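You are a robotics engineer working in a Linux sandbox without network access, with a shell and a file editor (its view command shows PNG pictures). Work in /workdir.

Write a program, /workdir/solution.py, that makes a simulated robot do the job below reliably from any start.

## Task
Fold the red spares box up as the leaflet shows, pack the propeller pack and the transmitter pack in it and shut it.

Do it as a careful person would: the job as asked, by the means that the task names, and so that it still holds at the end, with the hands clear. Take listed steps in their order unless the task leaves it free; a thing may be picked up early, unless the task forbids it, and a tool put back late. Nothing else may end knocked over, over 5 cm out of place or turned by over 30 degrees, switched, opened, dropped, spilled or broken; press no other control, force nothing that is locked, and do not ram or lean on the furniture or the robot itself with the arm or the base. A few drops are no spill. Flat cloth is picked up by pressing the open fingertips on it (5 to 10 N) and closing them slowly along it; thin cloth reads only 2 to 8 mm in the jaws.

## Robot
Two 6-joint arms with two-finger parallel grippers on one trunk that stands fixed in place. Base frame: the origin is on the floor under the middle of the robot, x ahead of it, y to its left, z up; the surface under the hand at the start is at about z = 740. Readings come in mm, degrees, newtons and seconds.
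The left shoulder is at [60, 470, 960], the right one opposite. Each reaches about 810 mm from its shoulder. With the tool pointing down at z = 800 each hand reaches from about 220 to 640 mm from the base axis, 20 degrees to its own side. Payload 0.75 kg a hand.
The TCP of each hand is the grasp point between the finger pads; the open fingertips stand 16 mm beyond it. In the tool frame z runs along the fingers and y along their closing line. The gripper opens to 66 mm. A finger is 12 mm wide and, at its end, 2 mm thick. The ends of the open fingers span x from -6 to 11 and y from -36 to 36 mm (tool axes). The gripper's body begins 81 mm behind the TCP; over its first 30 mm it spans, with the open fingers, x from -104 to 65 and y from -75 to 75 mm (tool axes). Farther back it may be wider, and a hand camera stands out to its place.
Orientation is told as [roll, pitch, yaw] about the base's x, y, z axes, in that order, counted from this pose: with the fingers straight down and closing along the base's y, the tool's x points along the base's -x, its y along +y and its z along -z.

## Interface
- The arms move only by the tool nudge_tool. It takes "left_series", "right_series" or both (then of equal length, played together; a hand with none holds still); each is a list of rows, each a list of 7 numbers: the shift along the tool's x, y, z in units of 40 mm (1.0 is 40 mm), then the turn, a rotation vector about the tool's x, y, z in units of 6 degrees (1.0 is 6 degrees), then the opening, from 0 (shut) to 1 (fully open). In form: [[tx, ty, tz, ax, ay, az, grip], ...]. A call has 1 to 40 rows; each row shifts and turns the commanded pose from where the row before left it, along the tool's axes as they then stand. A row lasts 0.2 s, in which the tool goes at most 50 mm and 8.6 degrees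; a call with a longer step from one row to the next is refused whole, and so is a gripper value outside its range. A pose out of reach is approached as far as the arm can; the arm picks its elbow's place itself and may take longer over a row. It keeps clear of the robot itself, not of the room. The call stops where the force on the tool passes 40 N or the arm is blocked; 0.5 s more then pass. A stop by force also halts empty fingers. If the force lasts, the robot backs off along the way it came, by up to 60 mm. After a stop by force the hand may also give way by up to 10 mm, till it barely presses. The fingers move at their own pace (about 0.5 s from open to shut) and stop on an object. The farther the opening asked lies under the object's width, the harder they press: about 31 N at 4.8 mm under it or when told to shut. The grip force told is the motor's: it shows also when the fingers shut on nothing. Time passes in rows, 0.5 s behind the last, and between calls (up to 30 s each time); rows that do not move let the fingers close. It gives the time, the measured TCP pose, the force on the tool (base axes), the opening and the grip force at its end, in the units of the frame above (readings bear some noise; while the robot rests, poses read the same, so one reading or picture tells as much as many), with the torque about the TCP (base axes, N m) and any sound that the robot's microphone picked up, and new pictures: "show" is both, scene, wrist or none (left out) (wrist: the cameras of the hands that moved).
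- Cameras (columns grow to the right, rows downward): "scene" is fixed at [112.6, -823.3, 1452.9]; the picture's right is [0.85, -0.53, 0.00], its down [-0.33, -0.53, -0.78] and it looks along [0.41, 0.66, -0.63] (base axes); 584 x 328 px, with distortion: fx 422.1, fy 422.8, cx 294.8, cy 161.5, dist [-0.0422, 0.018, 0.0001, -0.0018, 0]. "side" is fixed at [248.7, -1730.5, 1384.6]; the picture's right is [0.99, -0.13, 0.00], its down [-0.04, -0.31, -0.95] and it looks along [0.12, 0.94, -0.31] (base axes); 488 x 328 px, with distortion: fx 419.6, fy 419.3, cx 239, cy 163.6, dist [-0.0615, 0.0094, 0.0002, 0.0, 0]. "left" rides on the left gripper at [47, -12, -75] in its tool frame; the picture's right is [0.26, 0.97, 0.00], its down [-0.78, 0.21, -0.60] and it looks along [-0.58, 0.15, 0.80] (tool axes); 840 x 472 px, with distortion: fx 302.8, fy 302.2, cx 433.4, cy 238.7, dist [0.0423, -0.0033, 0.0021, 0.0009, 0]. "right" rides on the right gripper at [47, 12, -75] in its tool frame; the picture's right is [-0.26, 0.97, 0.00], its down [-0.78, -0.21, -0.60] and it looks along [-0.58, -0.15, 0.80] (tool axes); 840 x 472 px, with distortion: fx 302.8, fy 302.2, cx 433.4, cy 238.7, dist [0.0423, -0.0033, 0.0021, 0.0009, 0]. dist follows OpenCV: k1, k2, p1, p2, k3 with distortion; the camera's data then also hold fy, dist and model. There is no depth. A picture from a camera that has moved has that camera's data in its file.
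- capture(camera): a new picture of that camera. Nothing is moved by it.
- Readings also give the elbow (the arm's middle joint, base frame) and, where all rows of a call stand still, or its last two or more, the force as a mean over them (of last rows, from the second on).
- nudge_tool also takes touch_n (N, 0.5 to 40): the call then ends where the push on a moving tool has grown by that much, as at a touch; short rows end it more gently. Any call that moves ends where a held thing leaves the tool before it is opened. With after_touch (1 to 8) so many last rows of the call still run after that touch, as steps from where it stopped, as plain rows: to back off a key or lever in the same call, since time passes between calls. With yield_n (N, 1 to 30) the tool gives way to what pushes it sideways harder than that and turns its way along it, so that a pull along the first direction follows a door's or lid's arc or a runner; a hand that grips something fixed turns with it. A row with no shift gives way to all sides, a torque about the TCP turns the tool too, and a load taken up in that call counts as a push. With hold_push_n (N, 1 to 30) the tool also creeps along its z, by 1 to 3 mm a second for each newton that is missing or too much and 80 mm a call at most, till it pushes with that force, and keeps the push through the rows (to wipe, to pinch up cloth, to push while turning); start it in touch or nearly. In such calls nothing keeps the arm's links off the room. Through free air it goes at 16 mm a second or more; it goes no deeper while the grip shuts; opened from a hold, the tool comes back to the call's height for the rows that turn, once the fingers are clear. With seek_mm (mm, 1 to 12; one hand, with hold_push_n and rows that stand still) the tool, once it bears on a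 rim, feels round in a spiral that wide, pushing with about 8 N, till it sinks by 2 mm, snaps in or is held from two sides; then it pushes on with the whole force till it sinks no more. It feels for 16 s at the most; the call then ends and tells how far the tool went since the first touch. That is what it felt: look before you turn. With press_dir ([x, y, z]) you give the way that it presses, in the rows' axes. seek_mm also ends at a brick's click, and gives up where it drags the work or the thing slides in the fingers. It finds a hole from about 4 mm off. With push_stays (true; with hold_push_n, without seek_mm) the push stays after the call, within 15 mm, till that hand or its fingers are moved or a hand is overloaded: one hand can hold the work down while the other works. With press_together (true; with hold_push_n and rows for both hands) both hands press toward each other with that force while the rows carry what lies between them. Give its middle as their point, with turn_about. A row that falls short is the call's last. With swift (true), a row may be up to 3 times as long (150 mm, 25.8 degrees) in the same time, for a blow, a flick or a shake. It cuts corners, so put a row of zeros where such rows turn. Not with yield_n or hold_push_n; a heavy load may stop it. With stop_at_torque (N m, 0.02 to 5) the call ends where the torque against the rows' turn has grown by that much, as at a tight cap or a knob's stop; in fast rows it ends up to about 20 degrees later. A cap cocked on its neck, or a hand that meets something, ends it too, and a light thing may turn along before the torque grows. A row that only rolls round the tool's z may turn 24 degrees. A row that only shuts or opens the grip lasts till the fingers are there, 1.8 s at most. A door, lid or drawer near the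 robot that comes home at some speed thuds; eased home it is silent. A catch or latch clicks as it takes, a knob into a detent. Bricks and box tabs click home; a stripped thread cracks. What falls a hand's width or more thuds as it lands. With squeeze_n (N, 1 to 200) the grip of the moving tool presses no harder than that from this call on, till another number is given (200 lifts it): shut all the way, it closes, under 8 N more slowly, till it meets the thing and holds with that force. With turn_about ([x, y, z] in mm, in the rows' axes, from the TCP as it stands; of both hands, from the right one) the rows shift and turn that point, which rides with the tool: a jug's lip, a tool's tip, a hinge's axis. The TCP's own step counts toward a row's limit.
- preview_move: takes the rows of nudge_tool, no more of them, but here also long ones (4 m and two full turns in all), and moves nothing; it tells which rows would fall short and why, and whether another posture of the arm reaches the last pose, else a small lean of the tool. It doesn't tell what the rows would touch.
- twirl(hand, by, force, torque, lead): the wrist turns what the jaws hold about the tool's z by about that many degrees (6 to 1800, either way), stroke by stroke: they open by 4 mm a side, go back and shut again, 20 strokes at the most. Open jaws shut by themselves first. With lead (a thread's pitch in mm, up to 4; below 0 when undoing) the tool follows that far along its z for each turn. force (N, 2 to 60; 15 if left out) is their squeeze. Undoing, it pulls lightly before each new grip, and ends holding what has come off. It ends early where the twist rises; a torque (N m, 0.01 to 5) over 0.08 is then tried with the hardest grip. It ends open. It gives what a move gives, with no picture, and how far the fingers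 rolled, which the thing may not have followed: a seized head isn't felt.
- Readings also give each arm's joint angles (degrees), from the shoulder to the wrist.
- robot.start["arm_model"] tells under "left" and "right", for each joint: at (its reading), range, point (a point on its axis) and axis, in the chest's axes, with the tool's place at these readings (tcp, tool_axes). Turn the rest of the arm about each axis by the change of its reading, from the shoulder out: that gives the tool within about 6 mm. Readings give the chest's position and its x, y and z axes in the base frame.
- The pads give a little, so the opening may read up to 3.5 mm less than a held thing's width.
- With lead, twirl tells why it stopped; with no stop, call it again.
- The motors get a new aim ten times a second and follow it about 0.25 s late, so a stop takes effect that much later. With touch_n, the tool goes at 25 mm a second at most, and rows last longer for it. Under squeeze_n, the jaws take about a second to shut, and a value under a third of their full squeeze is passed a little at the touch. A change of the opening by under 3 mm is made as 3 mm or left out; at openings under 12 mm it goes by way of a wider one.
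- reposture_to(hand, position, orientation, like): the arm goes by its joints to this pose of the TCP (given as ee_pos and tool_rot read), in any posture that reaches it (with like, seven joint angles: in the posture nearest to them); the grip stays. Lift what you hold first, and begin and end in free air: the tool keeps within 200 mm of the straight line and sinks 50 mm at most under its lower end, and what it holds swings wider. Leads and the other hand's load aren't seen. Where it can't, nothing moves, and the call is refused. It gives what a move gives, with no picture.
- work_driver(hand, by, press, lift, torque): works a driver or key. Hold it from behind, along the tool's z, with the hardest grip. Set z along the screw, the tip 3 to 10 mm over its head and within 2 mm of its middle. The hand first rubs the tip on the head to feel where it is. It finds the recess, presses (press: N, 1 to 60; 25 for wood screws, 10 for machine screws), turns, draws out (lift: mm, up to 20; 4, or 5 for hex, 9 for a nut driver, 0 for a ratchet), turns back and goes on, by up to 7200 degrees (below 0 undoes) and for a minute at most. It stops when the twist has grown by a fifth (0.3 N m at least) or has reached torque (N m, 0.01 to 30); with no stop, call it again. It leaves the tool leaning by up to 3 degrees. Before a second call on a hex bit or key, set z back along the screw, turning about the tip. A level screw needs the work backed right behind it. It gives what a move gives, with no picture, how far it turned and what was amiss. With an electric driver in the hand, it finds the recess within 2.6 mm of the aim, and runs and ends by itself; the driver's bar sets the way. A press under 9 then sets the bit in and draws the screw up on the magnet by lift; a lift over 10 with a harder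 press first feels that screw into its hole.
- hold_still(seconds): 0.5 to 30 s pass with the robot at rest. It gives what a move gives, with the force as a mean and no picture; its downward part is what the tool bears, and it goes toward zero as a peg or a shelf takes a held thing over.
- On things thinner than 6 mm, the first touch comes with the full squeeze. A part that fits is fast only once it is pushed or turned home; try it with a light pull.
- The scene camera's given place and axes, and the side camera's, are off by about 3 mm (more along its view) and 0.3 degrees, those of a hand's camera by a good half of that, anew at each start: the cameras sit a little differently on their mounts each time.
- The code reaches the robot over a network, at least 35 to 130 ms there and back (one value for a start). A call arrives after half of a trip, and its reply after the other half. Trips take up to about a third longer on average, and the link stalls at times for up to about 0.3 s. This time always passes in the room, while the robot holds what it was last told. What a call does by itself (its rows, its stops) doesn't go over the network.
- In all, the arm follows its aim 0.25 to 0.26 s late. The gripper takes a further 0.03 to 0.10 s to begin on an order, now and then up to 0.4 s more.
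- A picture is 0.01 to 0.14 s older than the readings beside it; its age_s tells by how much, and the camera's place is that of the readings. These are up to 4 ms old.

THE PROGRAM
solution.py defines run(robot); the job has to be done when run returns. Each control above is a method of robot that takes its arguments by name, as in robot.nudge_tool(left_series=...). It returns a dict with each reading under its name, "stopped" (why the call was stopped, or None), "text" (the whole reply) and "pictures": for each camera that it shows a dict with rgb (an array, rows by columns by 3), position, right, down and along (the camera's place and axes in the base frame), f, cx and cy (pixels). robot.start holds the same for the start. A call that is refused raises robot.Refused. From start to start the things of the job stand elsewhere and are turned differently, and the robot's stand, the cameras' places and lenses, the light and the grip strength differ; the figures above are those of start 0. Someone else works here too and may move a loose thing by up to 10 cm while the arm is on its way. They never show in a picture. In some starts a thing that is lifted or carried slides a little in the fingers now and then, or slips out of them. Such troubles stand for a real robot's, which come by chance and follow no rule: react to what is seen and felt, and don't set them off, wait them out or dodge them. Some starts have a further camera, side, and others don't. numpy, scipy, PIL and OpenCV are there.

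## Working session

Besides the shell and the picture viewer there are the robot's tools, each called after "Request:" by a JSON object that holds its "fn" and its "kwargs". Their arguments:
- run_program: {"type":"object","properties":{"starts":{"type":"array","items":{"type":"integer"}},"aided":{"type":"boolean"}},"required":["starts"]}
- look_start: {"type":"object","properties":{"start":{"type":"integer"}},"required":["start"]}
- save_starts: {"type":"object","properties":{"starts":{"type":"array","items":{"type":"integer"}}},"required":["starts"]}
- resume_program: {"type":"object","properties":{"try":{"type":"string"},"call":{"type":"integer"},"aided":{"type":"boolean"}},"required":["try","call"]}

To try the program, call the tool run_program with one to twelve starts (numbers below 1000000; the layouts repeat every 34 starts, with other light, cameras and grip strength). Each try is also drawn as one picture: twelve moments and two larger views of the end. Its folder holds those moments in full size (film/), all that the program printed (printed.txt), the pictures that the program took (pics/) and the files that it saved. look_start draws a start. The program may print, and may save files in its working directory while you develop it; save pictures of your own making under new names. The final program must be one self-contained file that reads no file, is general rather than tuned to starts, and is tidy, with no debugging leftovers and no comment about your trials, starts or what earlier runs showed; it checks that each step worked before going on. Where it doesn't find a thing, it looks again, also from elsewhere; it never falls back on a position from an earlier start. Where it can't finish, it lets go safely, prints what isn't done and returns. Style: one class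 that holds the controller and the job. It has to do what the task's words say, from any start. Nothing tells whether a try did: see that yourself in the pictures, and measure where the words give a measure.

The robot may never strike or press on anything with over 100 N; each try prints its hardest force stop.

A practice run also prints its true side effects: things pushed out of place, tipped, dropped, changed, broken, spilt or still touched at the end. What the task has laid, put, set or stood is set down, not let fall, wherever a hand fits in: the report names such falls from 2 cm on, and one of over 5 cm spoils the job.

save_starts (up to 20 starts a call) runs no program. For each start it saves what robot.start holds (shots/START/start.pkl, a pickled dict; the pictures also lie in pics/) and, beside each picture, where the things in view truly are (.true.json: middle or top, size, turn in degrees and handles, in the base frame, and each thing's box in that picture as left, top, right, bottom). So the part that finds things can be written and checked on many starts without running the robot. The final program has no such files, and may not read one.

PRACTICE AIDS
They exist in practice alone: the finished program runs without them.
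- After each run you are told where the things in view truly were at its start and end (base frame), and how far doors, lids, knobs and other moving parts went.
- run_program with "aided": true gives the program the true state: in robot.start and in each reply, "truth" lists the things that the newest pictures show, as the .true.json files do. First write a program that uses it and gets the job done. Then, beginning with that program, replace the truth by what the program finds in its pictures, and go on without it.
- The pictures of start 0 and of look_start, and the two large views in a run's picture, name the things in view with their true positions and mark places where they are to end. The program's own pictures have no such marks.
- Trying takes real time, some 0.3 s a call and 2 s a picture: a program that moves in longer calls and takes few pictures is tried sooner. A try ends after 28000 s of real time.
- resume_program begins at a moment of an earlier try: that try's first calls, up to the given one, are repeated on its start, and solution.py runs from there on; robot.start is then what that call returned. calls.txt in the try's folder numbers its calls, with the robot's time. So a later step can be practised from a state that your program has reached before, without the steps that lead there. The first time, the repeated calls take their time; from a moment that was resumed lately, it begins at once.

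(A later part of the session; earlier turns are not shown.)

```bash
    Gives the points' numbers, the edges' normals, where each fits best and whether it fits there at all.
    """
    points = edge_points(frames)
    pixels, depth = pixels_of(view, points)
    along = pixels_of(view, edge_points(frames, 1.0))[0] - pixels
    foreshortened = np.linalg.norm(along, axis=1) * depth / view.focal[0] < .35
    ids = np.flatnonzero((depth > 40) & ~foreshortened & (sample(view.clear, pixels) > 9))
    ids = ids[draw_box(view, frames, pixels[ids])[1] > depth[ids] - 6]
    pixels, along = pixels[ids], along[ids] / np.linalg.norm(along[ids], axis=1, keepdims=True)
    normals = along[:, ::-1] * (1, -1)
    across = pixels[:, None] + np.arange(-7, 7.1, .5)[:, None] * normals[:, None]
    colours = COLOURS[draw_box(view, frames, across.reshape(-1, 2))[0]].reshape(*across.shape)
    colours = gaussian_filter1d(colours, 2.0, axis=1, mode='nearest')
    expected = colours[..., 1] / colours[..., 0]
    telling = np.ptp(expected[:, 7:-7], axis=1) > .17
    ids, pixels, along, normals, expected = (a[telling] for a in (ids, pixels, along, normals, expected))
    across = pixels[:, None] + np.arange(-7 - reach, 7.1 + reach, .5)[:, None] * normals[:, None]
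    found = np.mean([sample(view.pale, across + k * along[:, None]) for k in (-4, -2, 0, 2, 4)], axis=0)
    hidden = sliding_window_view(sample(view.clear, across), expected.shape[1], axis=1).min(axis=2) < .5
    difference = sliding_window_view(found, expected.shape[1], axis=1) - expected[:, None]
    shifts = np.arange(-reach, reach + .1, .5)
    misfit = (difference.var(axis=2) + .15 * difference.mean(axis=2) ** 2) / expected.var(axis=1)[:, None]
    misfit += .15 * (shifts / reach) ** 2 + 9 * hidden
    best, rows = misfit[:, 1:-1].argmin(axis=1) + 1, np.arange(len(ids))
    before, least, after = (misfit[rows, best + k] for k in (-1, 0, 1))
    shift = shifts[best] + np.clip(.25 * (before - after) / np.maximum(before - 2 * least + after, 1e-6), -.5, .5)
    return ids, normals, pixels + shift[:, None] * normals, least < .7


def fit_box(views, place, angles, spread, camera_spread, reaches):
    """Adjusts the box's place, its creases and each view's camera until the box's edges lie on the pictures'.

    `spread` tells how uncertain x, y, heading and each crease are. The views' cameras are corrected in place.
    """
    first = np.concatenate([place, [angles[name] for name in CREASES], np.zeros(6 * len(views))])
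    spread = np.concatenate([spread, *[np.repeat(camera_spread, 3)] * len(views)])
    state, free, own = first.copy(), np.flatnonzero(spread), 3 + len(CREASES)

    def frames_of(x):
        return panel_frames(x[:3], dict(zip(CREASES, x[3:])))

    for reach in reaches:
        matches = [match_edges(view, frames_of(state), reach) for view in views]

        def offsets(change):
            points, errors = edge_points(frames_of(state + change)), change[own:].reshape(-1, 6)
            return np.concatenate([((pixels_of(view, points[ids], error)[0] - targets) * normals).sum(axis=1)
                                   for view, error, (ids, normals, targets, _) in zip(views, errors, matches)])

        good, step = np.concatenate([match[3] for match in matches]), np.zeros(len(state))
        residual = offsets(step)
        slopes = np.column_stack([(offsets(.01 * row) - residual) / .01 for row in np.eye(len(state))[free]])
        for scale in np.geomspace(reach / 2, max(reach / 8, .8), 8):
            weights = good / (1 + ((residual + slopes @ step[free]) / scale) ** 2) ** 2 / 4
            certainty = (slopes.T * weights) @ slopes + np.diag(spread[free] ** -2.0)
            step[free] = -np.linalg.solve(certainty, slopes.T @ (weights * residual) + (state - first)[free] / spread[free] ** 2)
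        agree = good & (np.abs(offsets(step)) < 1.8)
        state += step
        for view, error in zip(views, step[own:].reshape(-1, 6)):
            view.p, view.R = view.p + error[:3], turn(error[3:]) @ view.R
    return SimpleNamespace(place=state[:3], angles=dict(zip(CREASES, state[3:])), agree=agree, certainty=certainty,
                           owners=OWNERS[np.concatenate([match[0] for match in matches])],
                           sound=agree.sum() >= 25 and agree.mean() > .55)


def likeliest_angle(views, place, angles, name, candidates):
    """The angle of one crease with which the box looks most like the pictures."""
    moved = [name] + [child for child, panel in PANELS.items() if panel.parent == name]
    poses = [panel_frames(place, {**angles, name: angle}) for angle in candidates]
    swept = np.vstack([edge_points(frames)[np.isin(OWNERS, moved)] for frames in poses])
    misfit = np.zeros(len(poses))
    for view in views:
        region = np.zeros(view.pale.shape, np.uint8)
        cv2.fillConvexPoly(region, cv2.convexHull(np.clip(pixels_of(view, swept)[0], -3000, 3000).astype(np.int32)), 1)
        rows, columns = np.nonzero(cv2.dilate(region, np.ones((9, 9))) & (view.clear > 1))
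        pixels = np.column_stack([columns, rows])[::max(len(rows) // 5000, 1) | 1].astype(float)
        found = sample(view.pale, pixels)
        for k, frames in enumerate(poses):
            colours = COLOURS[draw_box(view, frames, pixels)[0]]
            misfit[k] += np.minimum((colours[:, 1] / colours[:, 0] - found) ** 2, .12).sum() * len(rows) / max(len(found), 1)
    return candidates[misfit.argmin()]


def from_above(views, layer, corner, cells, cell, height):
    """The mean of one layer of the views on a level grid (rows along y, columns along x), and where it was seen."""
    x, y = np.meshgrid(corner[0] + cell * np.arange(cells[0]), corner[1] + cell * np.arange(cells[1]))
    total, count = np.zeros(x.shape, np.float32), np.zeros(x.shape, np.float32)
    for view in views:
        pixels = pixels_of(view, np.dstack([x, y, np.full(x.shape, TABLE + height)]))[0]
        pixels = np.clip(pixels, -9, 9999).astype(np.float32)
        seen = cv2.remap(view.clear, pixels, None, cv2.INTER_NEAREST) > 0
        total += seen * cv2.remap(getattr(view, layer), pixels, None, cv2.INTER_LINEAR)
        count += seen
    return total / np.maximum(count, 1), count > 0


def register(views, layer, outlines, height, centre, reach, headings, cell, margin):
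    """Searches for a shape that shows in a layer while a margin round it doesn't: its score (1 at best) and place."""
    radius = int((max(np.linalg.norm(o, axis=1).max() for o in outlines) + margin) / cell) + 1
    half = np.ceil(np.broadcast_to(reach, 2) / cell).astype(int)
    corner = centre - (half + radius) * cell
    share, seen = from_above(views, layer, corner, 2 * (half + radius) + 1, cell, height)
    evidence = (2 * share - 1) * seen
    x, y = np.meshgrid(*[np.linspace(-1, 1, 2 * n + 1) for n in half])
    best = -np.inf, None
    for heading in headings:
        shape = np.zeros((2 * radius + 1,) * 2, np.uint8)
        for outline in outlines:
            cv2.fillPoly(shape, [np.round((placed(outline, vec(0, 0, heading)) / cell + radius) * 16).astype(np.int32)], 1, shift=4)
        rim = cv2.dilate(shape, np.ones((2 * int(margin / cell) + 1,) * 2)) - shape
        scores = cv2.matchTemplate(evidence, np.float32(shape / shape.sum() - rim / rim.sum()) / 2, cv2.TM_CCORR)
        scores -= .01 * (x ** 2 + y ** 2)
        row, column = np.unravel_index(scores.argmax(), scores.shape)
        if scores[row, column] > best[0]:
            best = scores[row, column], vec(*(centre + (vec(column, row) - half) * cell), heading)
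    return best


E
cat > b_arms.py <<'E'
class BoxPacker:
    """Controls both arms, keeps track of the box and the packs, and does the job."""

    def __init__(self, robot):
        self.robot = robot
        self.arms = {hand: SimpleNamespace(trim=STILL, at=TIP) for hand in HANDS}
        self.errors = {hand: np.zeros(12) for hand in HANDS}    # joint offsets, then the camera's shift and turn
        self.doubt = np.diag(np.square([2.5] * 6 + [1.5] * 3 + [.2] * 3) .tolist() * 2 + [1e4] * 3)
        self.place, self.angles = vec(380, 0, 180), dict.fromkeys(CREASES, 0.0)
        self.packs, self.obstacles, self.heard = {}, np.zeros((0, 2)), ''
        self.read(robot.start)
        for hand, arm in self.arms.items():
            self.anchor(hand)
            arm.grip = arm.gap

    # ---- arms ----

    def call(self, control, **arguments):
        try:
            self.read(getattr(self.robot, control)(**arguments))
        except self.robot.Refused as refusal:
            raise Setback(f'{control} was refused: {refusal}')
        return self.reply

    def read(self, reply):
        self.reply = reply
        self.heard += str(reply.get('heard', ''))
        for hand, arm in self.arms.items():
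            if hand + '_ee_pos' in reply:
                axes = Rotation.from_euler('xyz', reply[hand + '_tool_rot'], degrees=True).as_matrix() @ DOWN_POSE
                arm.read = np.array(reply[hand + '_ee_pos'], float), axes
                arm.q = inverse(hand, *arm.read)
                arm.gap = reply[hand + '_finger_gap']

    def anchor(self, hand):
        """Takes the pose as read for the commanded one, as it is at the start and after a stop."""
        arm = self.arms[hand]
        arm.command, arm.aim, arm.push, arm.way = arm.read, arm.q.copy(), STILL, np.zeros(6)

    def pose(self, hand, q=None):
        """Where the tool truly is when the joints read q (as they do now, if left out)."""
        return forward(hand, (self.arms[hand].q if q is None else q) + self.errors[hand][:6])[:2]

    def tip(self, hand):
        p, R = self.pose(hand)
        return p + R @ self.arms[hand].at

    def goal(self, hand):
        """The waypoint that the hand was last sent to."""
        arm = self.arms[hand]
        p, R = self.pose(hand, arm.aim)
        return dict(tip=p + R @ arm.at, R=R, at=arm.at, gap=arm.grip, push=arm.push)

    def command_for(self, hand, q, way, push, at):
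        """The pose to command so that the soft, sticky joints come to rest at q and exert `push`."""
        p, R, axes, points = forward(hand, q)
        torque = np.einsum('ij,ij->i', axes, np.cross(p + R @ at - points, push)) / 1000
        links = [(1, .8, (points[1] + points[2]) / 2), (2, .77, .45 * points[2] + .55 * points[3]),
                 (5, .97, points[3] + 98 * R[:, 2] - 9 * R[:, 0])]
        load = sum(np.einsum('ij,ij->i', axes, np.cross(centre - points, -9.81e-3 * mass * UP)) * (np.arange(6) <= last)
                   for last, mass, centre in links)
        play = PLAY + PLAY_LOADED * np.abs(load)
        p, R = forward(hand, q - SAG * load + way * play + np.degrees(torque / STIFF))[:2]
        return p + self.arms[hand].trim, R

    def aim(self, hand, goal, moving=True):
        """Makes a waypoint the hand's aim and gives the pose to command for it."""
        arm = self.arms[hand]
        q = inverse(hand, goal['tip'] - goal['R'] @ goal['at'], goal['R']) - self.errors[hand][:6]
        weight = np.clip(np.abs(q - arm.aim) / .04, 0, 1)
        arm.way = arm.way * (1 - weight) + weight * np.sign(q - arm.aim)
        arm.aim, arm.grip, arm.push, arm.at = q, goal['gap'], goal['push'], goal['at']
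        return self.command_for(hand, q, arm.way * moving, arm.push, arm.at)

    def add_rows(self, rows, commands):
        """Appends the rows that take each hand to its new commanded pose."""
        steps = {hand: (p - self.arms[hand].command[0], turn_of(self.arms[hand].command[1].T @ R))
                 for hand, (p, R) in commands.items()}
        count = 1 + int(max(max(np.linalg.norm(shift) / 48, np.linalg.norm(twist) / 8.3) for shift, twist in steps.values()))
        for hand, (shift, twist) in steps.items():
            arm = self.arms[hand]
            for k in range(count):
                R = arm.command[1] @ turn(twist * k / count)
                rows[hand].append([*(R.T @ shift / count / 40).tolist(), *(twist / count / 6).tolist(),
                                   float(np.clip(arm.grip / OPEN, 0, 1))])
            arm.command = commands[hand]

    def play(self, rows, **options):
        for k in range(0, max(map(len, rows.values())), 40):
            stopped = self.call('nudge_tool', **{hand + '_series': rows[hand][k:k + 40] for hand in rows}, **options)['stopped']
            if stopped:
                for hand in HANDS:
                    self.anchor(hand)
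                raise Setback(stopped)

    def move(self, plans, step=25.0, twist=5.0, rest=True, free=False, **options):
        """Takes each hand through its list of waypoints, by at most `step` and `twist` a row.

        A waypoint sets any of: tip (where the tool's point `at` is to be), R (tool axes), gap (opening) and
        push (the force to exert). With `free` the move ends in free air, and its error trims the sag model.
        """
        now, rows = {hand: self.goal(hand) for hand in plans}, {hand: [] for hand in plans}
        for k in range(max(map(len, plans.values()))):
            then = {hand: {**now[hand], **(plan[k] if k < len(plan) else {})} for hand, plan in plans.items()}
            count = max(max(1, np.linalg.norm(b['tip'] - a['tip']) / step, np.linalg.norm(b['push'] - a['push']) / 4,
                            np.linalg.norm(turn_of(a['R'].T @ b['R'])) / twist) for a, b in zip(now.values(), then.values()))
            for t in np.linspace(0, 1, int(np.ceil(count)) + 1)[1:]:
                self.add_rows(rows, {hand: self.aim(hand, between(now[hand], then[hand], t)) for hand in plans})
            now = then
        for moving in (True, True, False) if rest else ():
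            self.add_rows(rows, {hand: self.aim(hand, now[hand], moving) for hand in plans})
        self.play(rows, **options)
        for hand in plans if free else ():
            self.arms[hand].trim = self.arms[hand].trim + np.clip(.4 * (now[hand]['tip'] - self.tip(hand)), -1.5, 1.5)

    def go(self, hand, *waypoints, **options):
        self.move({hand: list(waypoints)}, **options)

    def travel(self, hand, tip, R, gap=OPEN):
        """Moves through free air, turning the wrist the way round that its last joint allows."""
        start, end = self.goal(hand), dict(tip=tip + shortfall(hand, tip, R), R=R, at=TIP, gap=gap, push=STILL)
        first, last = self.arms[hand].aim, inverse(hand, end['tip'] - R @ TIP, R)
        self.go(hand, *[dict(between(start, end, t), R=forward(hand, first + (last - first) * t)[1]) for t in (1 / 3, 2 / 3)],
                end, step=40, twist=8, squeeze_n=200)

    def jump(self, hand, tip, R):
        """Goes to a pose in free air by the joints, which also makes the commanded pose known exactly."""
        arm = self.arms[hand]
        q = inverse(hand, tip - R @ TIP, R) - self.errors[hand][:6]
        p, Q = self.command_for(hand, q, 0, STILL, TIP)
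        self.call('reposture_to', hand=hand, position=p.tolist(), like=[*q[:2].tolist(), 0.0, *q[2:].tolist()],
                  orientation=Rotation.from_matrix(Q @ DOWN_POSE).as_euler('xyz', degrees=True).tolist())
        arm.command, arm.aim, arm.push, arm.way, arm.at = (p, Q), q, STILL, np.zeros(6), TIP

    def set_gap(self, hand, gap, rows=4, **options):
        """Works the fingers alone."""
        self.arms[hand].grip = gap
        self.play({hand: [[0.0] * 6 + [gap / OPEN]] * rows}, **options)

    def rise(self, *hands, height=110):
        """Takes the push off and lifts the fingertips straight up to a height over the table."""
        tips = {hand: self.goal(hand)['tip'] for hand in hands}
        self.move({hand: [dict(push=STILL), dict(tip=vec(*tip[:2], max(tip[2], TABLE + height)))] for hand, tip in tips.items()})

    def stand_by(self, hand):
        """Takes a hand out of the way, to its own side."""
        self.rise(hand)
        self.travel(hand, vec(360, -SIGN[hand] * 430, TABLE + 220), tool_axes(0))

    # ---- the box's frame ----

    def axes(self):
        return about(2, self.place[2])

    def world(self, *point):
        return vec(*self.place[:2], TABLE) + self.axes() @ vec(*point)

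    def local(self, point):
        return (point - self.world(0, 0, 0)) @ self.axes()

    def attitude(self, facing, lean=0.0, tilt=0.0):
        return tool_axes(facing, lean, tilt, self.axes())

E
cat > c_see.py <<'E'
    # ---- seeing ----

    def camera(self, view, errors):
        """Where a view's camera was, given the errors of its arm."""
        p, R = forward(view.hand, view.q + errors[:6])[:2]
        return p + R @ (view.mount[0] + errors[6:9]), R @ turn(errors[9:]) @ view.mount[1]

    def settle(self, views):
        """Puts the views' cameras where the present calibration has them."""
        for view in views:
            view.p, view.R = self.camera(view, self.errors[view.hand])

    def snapshot(self, hand):
        """A picture of a hand's camera, free of distortion, with its pose and its layers.

        Layers: pale (1 for grey, low for red), red, bright (white or blue like a pack), white, and clear
        (the distance in pixels to the nearest one that a hand hides).
        """
        picture, arm = self.call('capture', camera=hand)['pictures'][hand], self.arms[hand]
        p, R = arm.read
        view = SimpleNamespace(hand=hand, q=arm.q.copy(), focal=vec(picture['f'], picture['fy']),
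                               centre=vec(picture['cx'], picture['cy']),
                               mount=((picture['position'] - p) @ R, R.T @ np.column_stack([picture[k] for k in ('right', 'down', 'along')])))
        self.settle([view])
        height, width = picture['rgb'].shape[:2]
        lens = np.array([[view.focal[0], 0, view.centre[0]], [0, view.focal[1], view.centre[1]], [0, 0, 1]])
        maps = cv2.initUndistortRectifyMap(lens, np.asarray(picture['dist'], float), None, lens, (width, height), cv2.CV_32FC1)
        rgb = cv2.GaussianBlur(cv2.remap(np.float32(picture['rgb']), *maps, cv2.INTER_LINEAR), (0, 0), .6)

        rows, columns = np.mgrid[2:height:4, 2:width:4]
        rays, hidden = rays_of(view, np.column_stack([columns.ravel(), rows.ravel()])), False
        for other in HANDS:
            p, R = self.pose(other)
            for solid in hand_solids(self.arms[other].gap)[:2 if other == hand else None]:
                hidden = hidden | np.isfinite(pierce(solid, (view.p - p) @ R, rays @ R)[0])
        hidden = cv2.resize(np.uint8(hidden).reshape(rows.shape), (width, height), interpolation=cv2.INTER_NEAREST)
        shown = (hidden == 0) & (np.abs(maps[0] - width / 2) < width / 2 - 3) & (np.abs(maps[1] - height / 2) < height / 2 - 3)
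        shown[[0, -1]] = shown[:, [0, -1]] = False
        view.clear = cv2.distanceTransform(np.uint8(shown), cv2.DIST_L2, 3)

        least, most = rgb.min(axis=2), rgb.max(axis=2)
        grey = rgb[shown & (least > .72 * most) & (most > 45) & (most < 165)]
        table = np.median(grey, axis=0) if len(grey) > 500 else vec(95, 95, 95)
        red, green, blue = np.moveaxis(rgb / np.float32(table), 2, 0)
        view.pale = np.minimum((green + blue + .06) / (2 * red + .06), 1)
        view.red = np.float32((view.pale < .68) & (red > .7))
        view.white = np.float32((np.minimum(red, blue) > 1.7) & (view.pale > .82))
        view.bright = np.zeros_like(view.white)
        patches = np.uint8((view.white > 0) | (blue > 1.35) & (blue > 1.3 * red))
        cv2.drawContours(view.bright, cv2.findContours(patches, cv2.RETR_EXTERNAL, cv2.CHAIN_APPROX_SIMPLE)[0], -1, 1, cv2.FILLED)
        return view

    def view_from(self, hand, tip, R):
        self.travel(hand, tip, R)
        return self.snapshot(hand)

    def overview(self, across=0.0):
        """Pictures of the whole work area from high above; `across` shifts the viewpoints."""
        views = []
        for hand, y in (LEFT, 190), (RIGHT, -290):
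            for tilt in (-22, -2, 18):
                views.append(self.view_from(hand, vec(370 + 1.5 * tilt, y + across, TABLE + 320), tool_axes(0, 0, tilt)))
        return views

    def spot_box(self, views, reach, turns, centre=None):
        """A rough place of the box, from where the views show red."""
        return register(views, 'red', footprint(STILL, self.angles), CARD, self.place[:2] if centre is None else centre,
                        reach, self.place[2] + turns, 5, 25)

    def learn(self, view):
        """Learns the joint offsets, the camera's seat and the place of the flat blank from one picture of it."""
        self.settle([view])
        place = self.spot_box([view], 130, np.arange(-21, 22, 3))[1]
        fit = fit_box([view], place, self.angles, np.zeros(3 + len(CREASES)), (40, 5), (28, 20, 12, 6, 4, 4))
        if not fit.sound:
            return False
        slack = np.diag(np.square([.5] * 3 + [.12] * 3))
        weigh = np.linalg.cholesky(np.linalg.inv(np.linalg.inv(fit.certainty) + slack)).T
        known = np.concatenate([self.errors[LEFT], self.errors[RIGHT], self.place])

        def misfit(x, trust):
            p, R = self.camera(view, x[:12] if view.hand == LEFT else x[12:24])
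            Q = about(2, place[2] - x[26])
            error = np.r_[Q @ (p - vec(*x[24:26], 0)) + vec(*place[:2], 0) - view.p, turn_of(Q @ R @ view.R.T)]
            return np.r_[weigh @ error, trust @ (x - known)]

        for moved in 0, 1e4:
            trust = np.linalg.cholesky(np.linalg.inv(self.doubt + np.diag([0] * 24 + [moved] * 3))).T
            solution = least_squares(misfit, known, args=(trust,))
            if solution.cost < 25:
                self.errors, self.place = {LEFT: solution.x[:12], RIGHT: solution.x[12:24]}, solution.x[24:]
                self.doubt = np.linalg.inv(solution.jac.T @ solution.jac)
                return True
        return False

    def calibrate(self):
        """Looks at the flat blank in the postures of the work, since the arms' readings are some degrees off."""
        self.doubt[24:, 24:] += 1e4 * np.eye(3)
        for hand, other in (RIGHT, LEFT), (LEFT, RIGHT):
            self.stand_by(other)
            s, learnt = SIGN[hand], 0
            for x, y, z, facing, lean, tilt in ((-60, 20, 170, 0, 5, -10), (0, 0, 110, 0, 42, 0), (0, 110, 130, 90, 30, 0),
                                                (0, 150, 150, 90, 0, 0), (60, 60, 130, 160, 15, 8), (0, -60, 140, -80, 35, 0),
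                                                (70, 40, 110, 10, 15, 20), (-30, 80, 100, 45, 10, -8)):
                middle = self.world(0, 70, 0)
                tip, R = vec(max(middle[0], 360) + x, middle[1] - s * y, TABLE + z), tool_axes(s * facing, s * lean, tilt)
                learnt += self.learn(self.view_from(hand, tip, R))
            if learnt < 4:
                raise Setback(f'the {hand} camera does not make out the blank')

    def survey(self):
        """Finds the blank and the leaflet, and calibrates both arms."""
        for across in 0, -110, 110:
            views = self.overview(across)
            score, place = self.spot_box(views, (250, 550), np.arange(0, 360, 4), vec(400, -100))
            if score > .4:
                break
        else:
            raise Setback('the blank is nowhere to be seen')
        self.place = place
        for view in sorted(views, key=lambda v: -(v.red * (v.clear > 0)).sum()):
            self.learn(view)
        self.calibrate()
        self.settle(views)
        for name in PACKS:
            self.spot_pack(name, views)
        self.map_obstacles(views)

    def map_obstacles(self, views):
        """Notes what is white on the far part of the table, packs aside: the foot of the leaflet's stand."""
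        corner, cell = vec(470, -700), 4
        white = from_above(views, 'white', corner, (90, 260), cell, 0)[0] > .45
        rows, columns = np.nonzero(cv2.morphologyEx(np.uint8(white), cv2.MORPH_OPEN, np.ones((2, 2))))
        self.obstacles = corner + cell * np.column_stack([columns, rows])
        for name, place in self.packs.items():
            offsets = np.abs(placed(self.obstacles - place[:2], vec(0, 0, -place[2])))
            self.obstacles = self.obstacles[(offsets > np.array(PACKS[name]) / 2 + 25).any(axis=1)]

    def room(self, y, width):
        """Up to which x the table is free, within `width` of y."""
        return self.obstacles[np.abs(self.obstacles[:, 1] - y) < width, 0].min(initial=750)

    def spot_pack(self, name, views, near=None, floor=0.0):
        """Finds a pack that lies flat on a floor, anywhere or near a point; False if the views don't show it."""
        shape, top = [rectangle(PACKS[name])], floor + PACK_HEIGHT
        centre, reach = (vec(450, 0), (300, 450)) if near is None else (near, 130)
        score, place = register(views, 'bright', shape, top, centre, reach, np.arange(0, 180, 6), 3, 9)
        score, place = register(views, 'bright', shape, top, place[:2], 8, place[2] + np.arange(-6, 7), 1, 7)
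        if score > .68:
            self.packs[name] = place
        return score > .68

    def track(self, views, **ranges):
        """Updates the box's place and creases from pictures. `ranges` gives creases whose angle is only known to lie
        between two values, as near_side=(0, 30)."""
        ranges = {name.replace('_', ' '): span for name, span in ranges.items()}
        place, angles = self.place, dict(self.angles)
        for search in False, True:
            self.settle(views)
            if search:
                place = self.spot_box(views, 130, np.arange(-21, 22, 3))[1]
            spread = [12, 12, 4] + [10 if name in ranges else 2 for name in CREASES]
            fit = fit_box(views, place, angles, spread, (.3, .05), (28, 16, 8))
            for name, (low, high) in ranges.items():
                fit.angles[name] = likeliest_angle(views, fit.place, fit.angles, name, np.arange(low, high + 1, 3.0))
            fit = fit_box(views, fit.place, fit.angles, [6, 6, 2] + [3] * len(CREASES), (.3, .05), (8, 4, 4))
            if fit.sound:
                self.place, self.angles = fit.place, fit.angles
                return True
        return False

    def look(self, hand, *stations, **ranges):
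        """Tracks the box from viewpoints (X, Y, Z, facing, lean, tilt) in its frame, and from higher up if need be."""
        for higher in 0, 90:
            views = [self.view_from(hand, self.world(x, y, z + higher), self.attitude(*angles)) for x, y, z, *angles in stations]
            if self.track(views, **ranges):
                return
        raise Setback('the box is not where or as it should be')

E
cat > /workdir/dev/tail.py <<'E'


# ======== dev harness ========
import sys, pickle, glob, time, traceback
from scipy.spatial import cKDTree
np.set_printoptions(suppress=True, precision=1, linewidth=220)
TRUE = {'right side':'near side','left side':'far side','right front ear':'near front ear','left front ear':'far front ear','right back ear':'near back ear','left back ear':'far back ear','right lid wing':'near wing','left lid wing':'far wing','lid flap':'flap'}
SH = {n:''.join(w[0] for w in n.split()) if n not in ('lid','flap','far wing') else {'far wing':'fwi'}.get(n,n) for n in CREASES}
def _box(x,y,z,d=6):
    g=[np.linspace(a,b,max(2,int(abs(b-a)/d)+1)) for a,b in (x,y,z)]; P=np.stack(np.meshgrid(*g,indexing='ij'),-1); m=np.ones(P.shape[:3],bool); m[1:-1,1:-1,1:-1]=False
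    return P[m]
_BODY={h:np.vstack([_box((-22,22),(-76,76),(-70,-82)),_box((-32,28),(-76,76),(-82,-100)),_box((-35,20),(-20,20),(-100,-125)),_box((-100,-60),(-27,27),(-88,-128)),_box((-60,-35),(-15,15),(-105,-122)),
      _box((20,62),(SIGN[h]*2,SIGN[h]*22),(-67,-86)),_box((-35,32),(-33,33),(-125,-225))]) for h in HANDS}
_F={}
def cloud(h,q,g):
    p,R,ax,pt=forward(h,q); g=int(round(g))
    if g not in _F:
        out=[]
        for z in np.arange(16.8,-70,-4):
            f=lambda v:np.interp(-z,[-16.8,35,50,70],v); x0,x1,y0,y1=f([-2.8,-23,-28,-20]),f([7.3,22,28,20]),f([0,4,5,6]),f([1.3,24,27,27])
            for s in (1,-1): out.append(_box((x0,x1),(s*(g/2+y0),s*(g/2+y1)),(z,z),4))
        _F[g]=np.unique(np.vstack(out),axis=0)
    d=unit(pt[3]-pt[2]); a=unit(np.cross(d,UP)); b=np.cross(d,a)
    fore=np.array([pt[2]+d*t+(a*cos(w)+b*sin(w))*(38 if t>200 else 30) for t in range(0,301,10) for w in range(0,360,30)])
    return np.vstack([p+_F[g]@R.T,p+_BODY[h]@R.T,fore])
class Dev(BoxPacker):
    def __init__(s,robot):
        s.T={}; s.n=0; s.views=[]; s.t0=time.process_time(); sys.stdout=s.out=open('o.txt','w',buffering=1); super().__init__(robot)
    def read(s,r):
        super().read(r); s.fresh=set()
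        for t in r.get('truth',[]):
            n=t['name'].replace('red spares ','').replace('box ',''); n=TRUE.get(n,n); s.T[n]=t; s.fresh.add(n)
        for k in r:
            if 'reach' in k or k=='heard': print('   !',s.n,k[:22],str(r[k])[:110])
        if r.get('stopped'): print('   ! STOP',s.n,r['stopped'][:110],[f.name for f in traceback.extract_stack()[-9:-4]])
    def call(s,control,**a):
        s.n+=1; r=super().call(control,**a)
        if control!='capture':
            c={h:cloud(h,A.q+s.errors[h][:6],A.gap) for h,A in s.arms.items()}
            d=cKDTree(c[LEFT]).query(c[RIGHT],distance_upper_bound=60)[0].min()
            if d<8: print(f'   ! {s.n} HH{d:.0f}',[f.name for f in traceback.extract_stack()[-7:-3]])
        return r
    def true_place(s):
        b=s.T['box']; return vec(*b['centre'][:2],b['yaw'])
    def ang(s,n): return s.T.get(n,{}).get('now',np.nan)
    def err(s):
        if 'box' not in s.T: return ''
        e=s.place-s.true_place(); e[2]=wrap(e[2]); return f'e{e}'+(f" t{s.T['box']['tilt']}" if s.T['box'].get('tilt') else '')
    def snapshot(s,hand):
        v=super().snapshot(hand); v.n=s.n; v.rgb=s.reply['pictures'][hand]['rgb']
        s.views.append(dict(n=s.n,hand=hand,reply={k:x for k,x in s.reply.items() if k not in ('pictures','text')},pic={k:x for k,x in s.reply['pictures'][hand].items() if k!='rgb'},
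                            errors=dict(s.errors),place=s.place.copy(),angles=dict(s.angles),T=dict(s.T),arms={h:(A.q.copy(),A.gap) for h,A in s.arms.items()}))
        return v
    def learn(s,view):
        ok=super().learn(view)
        if s.verbose or not ok: print(' learn',view.n,view.hand[0],ok,s.errors[view.hand][:9],s.err())
        return ok
    verbose=False
    def track(s,views,**ranges):
        s.views[-1]['track']=([v.n for v in views],ranges); ok=super().track(views,**ranges); names={n.replace('_',' ') for n in ranges}
        print(' see',views[-1].n,views[-1].hand[0],'' if ok else 'FAILED',s.place,s.err(),' '.join(f'{SH[n]}={s.angles[n]:.0f}/{s.ang(n):.0f}' for n in CREASES if n in names or n in s.fresh and abs(s.angles[n]-s.ang(n))>4))
        return ok
    def spot_pack(s,name,views,*a,**k):
        ok=super().spot_pack(name,views,*a,**k); t=s.T.get(name); e=''
        if ok and t: e=s.packs[name]-vec(*t['centre'][:2],t['yaw']); e[2]=wrap(e[2],180)
        print(' pack',views[-1].n,name[:4],s.packs[name] if ok else 'NOT FOUND',e); return ok
    def mark(s,name):
        pickle.dump({k:v for k,v in vars(s).items() if k not in ('robot','out','views','reply','t0')},open(f'cp_{name}.pkl','wb')); print(f'== {name} at call {s.n} t={s.reply.get("t")} cpu={time.process_time()-s.t0:.0f}')
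    def load(s,run,name):
        vars(s).update(pickle.load(open(glob.glob(f'/workdir/runs/{run}*/cp_{name}.pkl')[0],'rb')))
    def save(s): pickle.dump(s.views,open('views.pkl','wb'))
def run(robot):
    s=Dev(robot)
    try: script(s)
    except Setback as e: print('SETBACK',s.n,e)
    except Exception: traceback.print_exc(file=sys.stdout)
    s.save()
E
cat > /workdir/b.sh <<'E'
#!/bin/bash
# b.sh [script.py]: builds solution.py; with a script, the dev harness is appended
cd /workdir; cat src/[a-z]_*.py > solution.py; cp solution.py dev/prog.py
if [ -n "$1" ]; then cat dev/tail.py >> solution.py; cp solution.py dev/progdev.py; cat $1 >> solution.py; fi
python3 -m py_compile solution.py
E
chmod +x /workdir/b.sh; cd /workdir; cat > /tmp/s1.py <<'E'
def script(s):
    s.verbose=True
    for h in HANDS: s.jump(h,vec(340,-SIGN[h]*250,TABLE+300),tool_axes(0))
    s.survey(); print(s.errors, np.sqrt(np.diag(s.doubt))); print([int(s.room(y,30)) for y in range(-500,301,100)]); s.mark('survey')
E
./b.sh /tmp/s1.py; cat > /tmp/t.py <<'E'
import sys,time; sys.path.insert(0,'/workdir/dev')
from prog import *
from truth import start,truth,boxpose
np.set_printoptions(suppress=True,precision=1,linewidth=220)
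class Rb:
    class Refused(Exception): pass
    def __init__(s,i): s.start=start(i)
    def capture(s,camera): return s.start
ims=[]
for i in range(0,34):
    s=BoxPacker(Rb(i)); t=time.time(); V=[s.snapshot(h) for h in HANDS]; t1=time.time()-t
    sc,pl=s.spot_box(V,(250,550),np.arange(0,360,4),vec(400,-100)); c,a=boxpose(truth(i)); t2=time.time()-t; s.place=pl
    out=[]
    for v in V:
        place=s.spot_box([v],130,np.arange(-21,22,3))[1]; f=fit_box([v],place,s.angles,np.zeros(17),(40,5),(28,20,12,6,4,4)); out.append(f'{f.agree.sum()}/{len(f.agree)}')
        if i<2:
            im=np.dstack([np.uint8(v.pale*255)]*3); im[v.clear==0,0]=0; im[v.bright>0,2]=0
            for u in pixels_of(v,edge_points(panel_frames(place,s.angles)))[0]: cv2.circle(im,tuple(np.clip(u,-99,9999).astype(int).tolist()),1,(0,0,255),-1)
            ims.append(im)
    print(i,round(sc,2),pl[:2]-c,round(wrap(pl[2]-a)),out,f'{t1:.1f} {t2:.1f} {time.time()-t:.1f}',end=' | ' if i%2==0 else '\n')
cv2.imwrite('/workdir/view/a.png',np.vstack([np.hstack(ims[:2]),np.hstack(ims[2:4])]))
E
python3 /tmp/t.py
```

```text
0 0.69 [-16.   5.] -3 ['23/85', '180/183'] 0.3 0.4 0.7 | 1 0.67 [ 10. -11.] -1 ['22/49', '149/164'] 0.2 0.3 0.6
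2 0.42 [-12.  11.] -1 ['43/43', '105/118'] 0.2 0.3 0.5 | 3 0.53 [-18. -23.] 1 ['45/54', '111/113'] 0.2 0.2 0.5
4 0.43 [ 7. 27.] -4 ['3/65', '102/108'] 0.2 0.3 0.5 | 5 0.62 [ 1. -7.] 2 ['6/123', '118/129'] 0.2 0.2 0.6
6 0.64 [  6. -14.] 0 ['44/45', '151/154'] 0.2 0.2 0.6 | 7 0.36 [ 6. -4.] -2 ['72/74', '132/147'] 0.2 0.3 0.5
8 0.61 [-7. 14.] -3 ['17/26', '153/156'] 0.1 0.2 0.5 | 9 0.61 [ 4. -8.] -5 ['19/54', '139/155'] 0.2 0.3 0.6
10 0.45 [-1.  6.] 0 ['61/62', '129/135'] 0.1 0.2 0.5 | 11 0.65 [-5. -8.] 3 ['8/117', '162/164'] 0.2 0.3 0.6
12 0.66 [14. -1.] 4 ['64/66', '191/211'] 0.2 0.3 0.6 | 13 0.64 [6. 4.] 1 ['4/71', '170/189'] 0.2 0.3 0.6
14 0.64 [21.  4.] 4 ['7/20', '169/189'] 0.2 0.3 0.5 | 15 0.62 [11. 13.] 0 ['69/69', '131/138'] 0.2 0.2 0.6
16 0.58 [ 2. -9.] -5 ['12/98', '123/125'] 0.2 0.3 0.6 | 17 0.6 [-1. 15.] 0 ['81/82', '116/133'] 0.2 0.3 0.6
18 0.61 [-13.  -7.] 4 ['5/75', '134/143'] 0.2 0.3 0.6 | 19 0.54 [  15. -123.] 163 ['27/38', '72/149'] 0.2 0.3 0.5
20 0.59 [12.  3.] 0 ['44/79', '133/151'] 0.2 0.3 0.5 | 21 0.54 [-10. -10.] 1 ['33/75', '85/86'] 0.2 0.2 0.5
22 0.61 [ 6. -1.] 2 ['3/54', '158/176'] 0.2 0.3 0.5 | 23 0.66 [ 11. -13.] -2 ['12/34', '147/163'] 0.2 0.3 0.6
24 0.59 [-13.  15.] 3 ['13/65', '119/138'] 0.2 0.2 0.6 | 25 0.7 [ -9. -29.] -1 ['6/50', '151/182'] 0.2 0.3 0.6
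26 0.46 [22.  6.] 1 ['84/85', '91/107'] 0.2 0.3 0.5 | 27 0.56 [4. 0.] 0 ['18/61', '114/130'] 0.2 0.3 0.5
28 0.5 [-6. 11.] 0 ['8/44', '128/128'] 0.2 0.3 0.5 | 29 0.57 [-2. -7.] -2 ['4/58', '113/114'] 0.2 0.2 0.5
30 0.54 [-4. 16.] -2 ['7/89', '96/98'] 0.2 0.3 0.5 | 31 0.58 [-10.  13.] -4 ['4/37', '137/139'] 0.2 0.2 0.5
32 0.34 [15. 11.] -4 ['72/73', '112/130'] 0.2 0.3 0.5 | 33 0.65 [10. -1.] -2 ['45/46', '145/164'] 0.2 0.3 0.6
```

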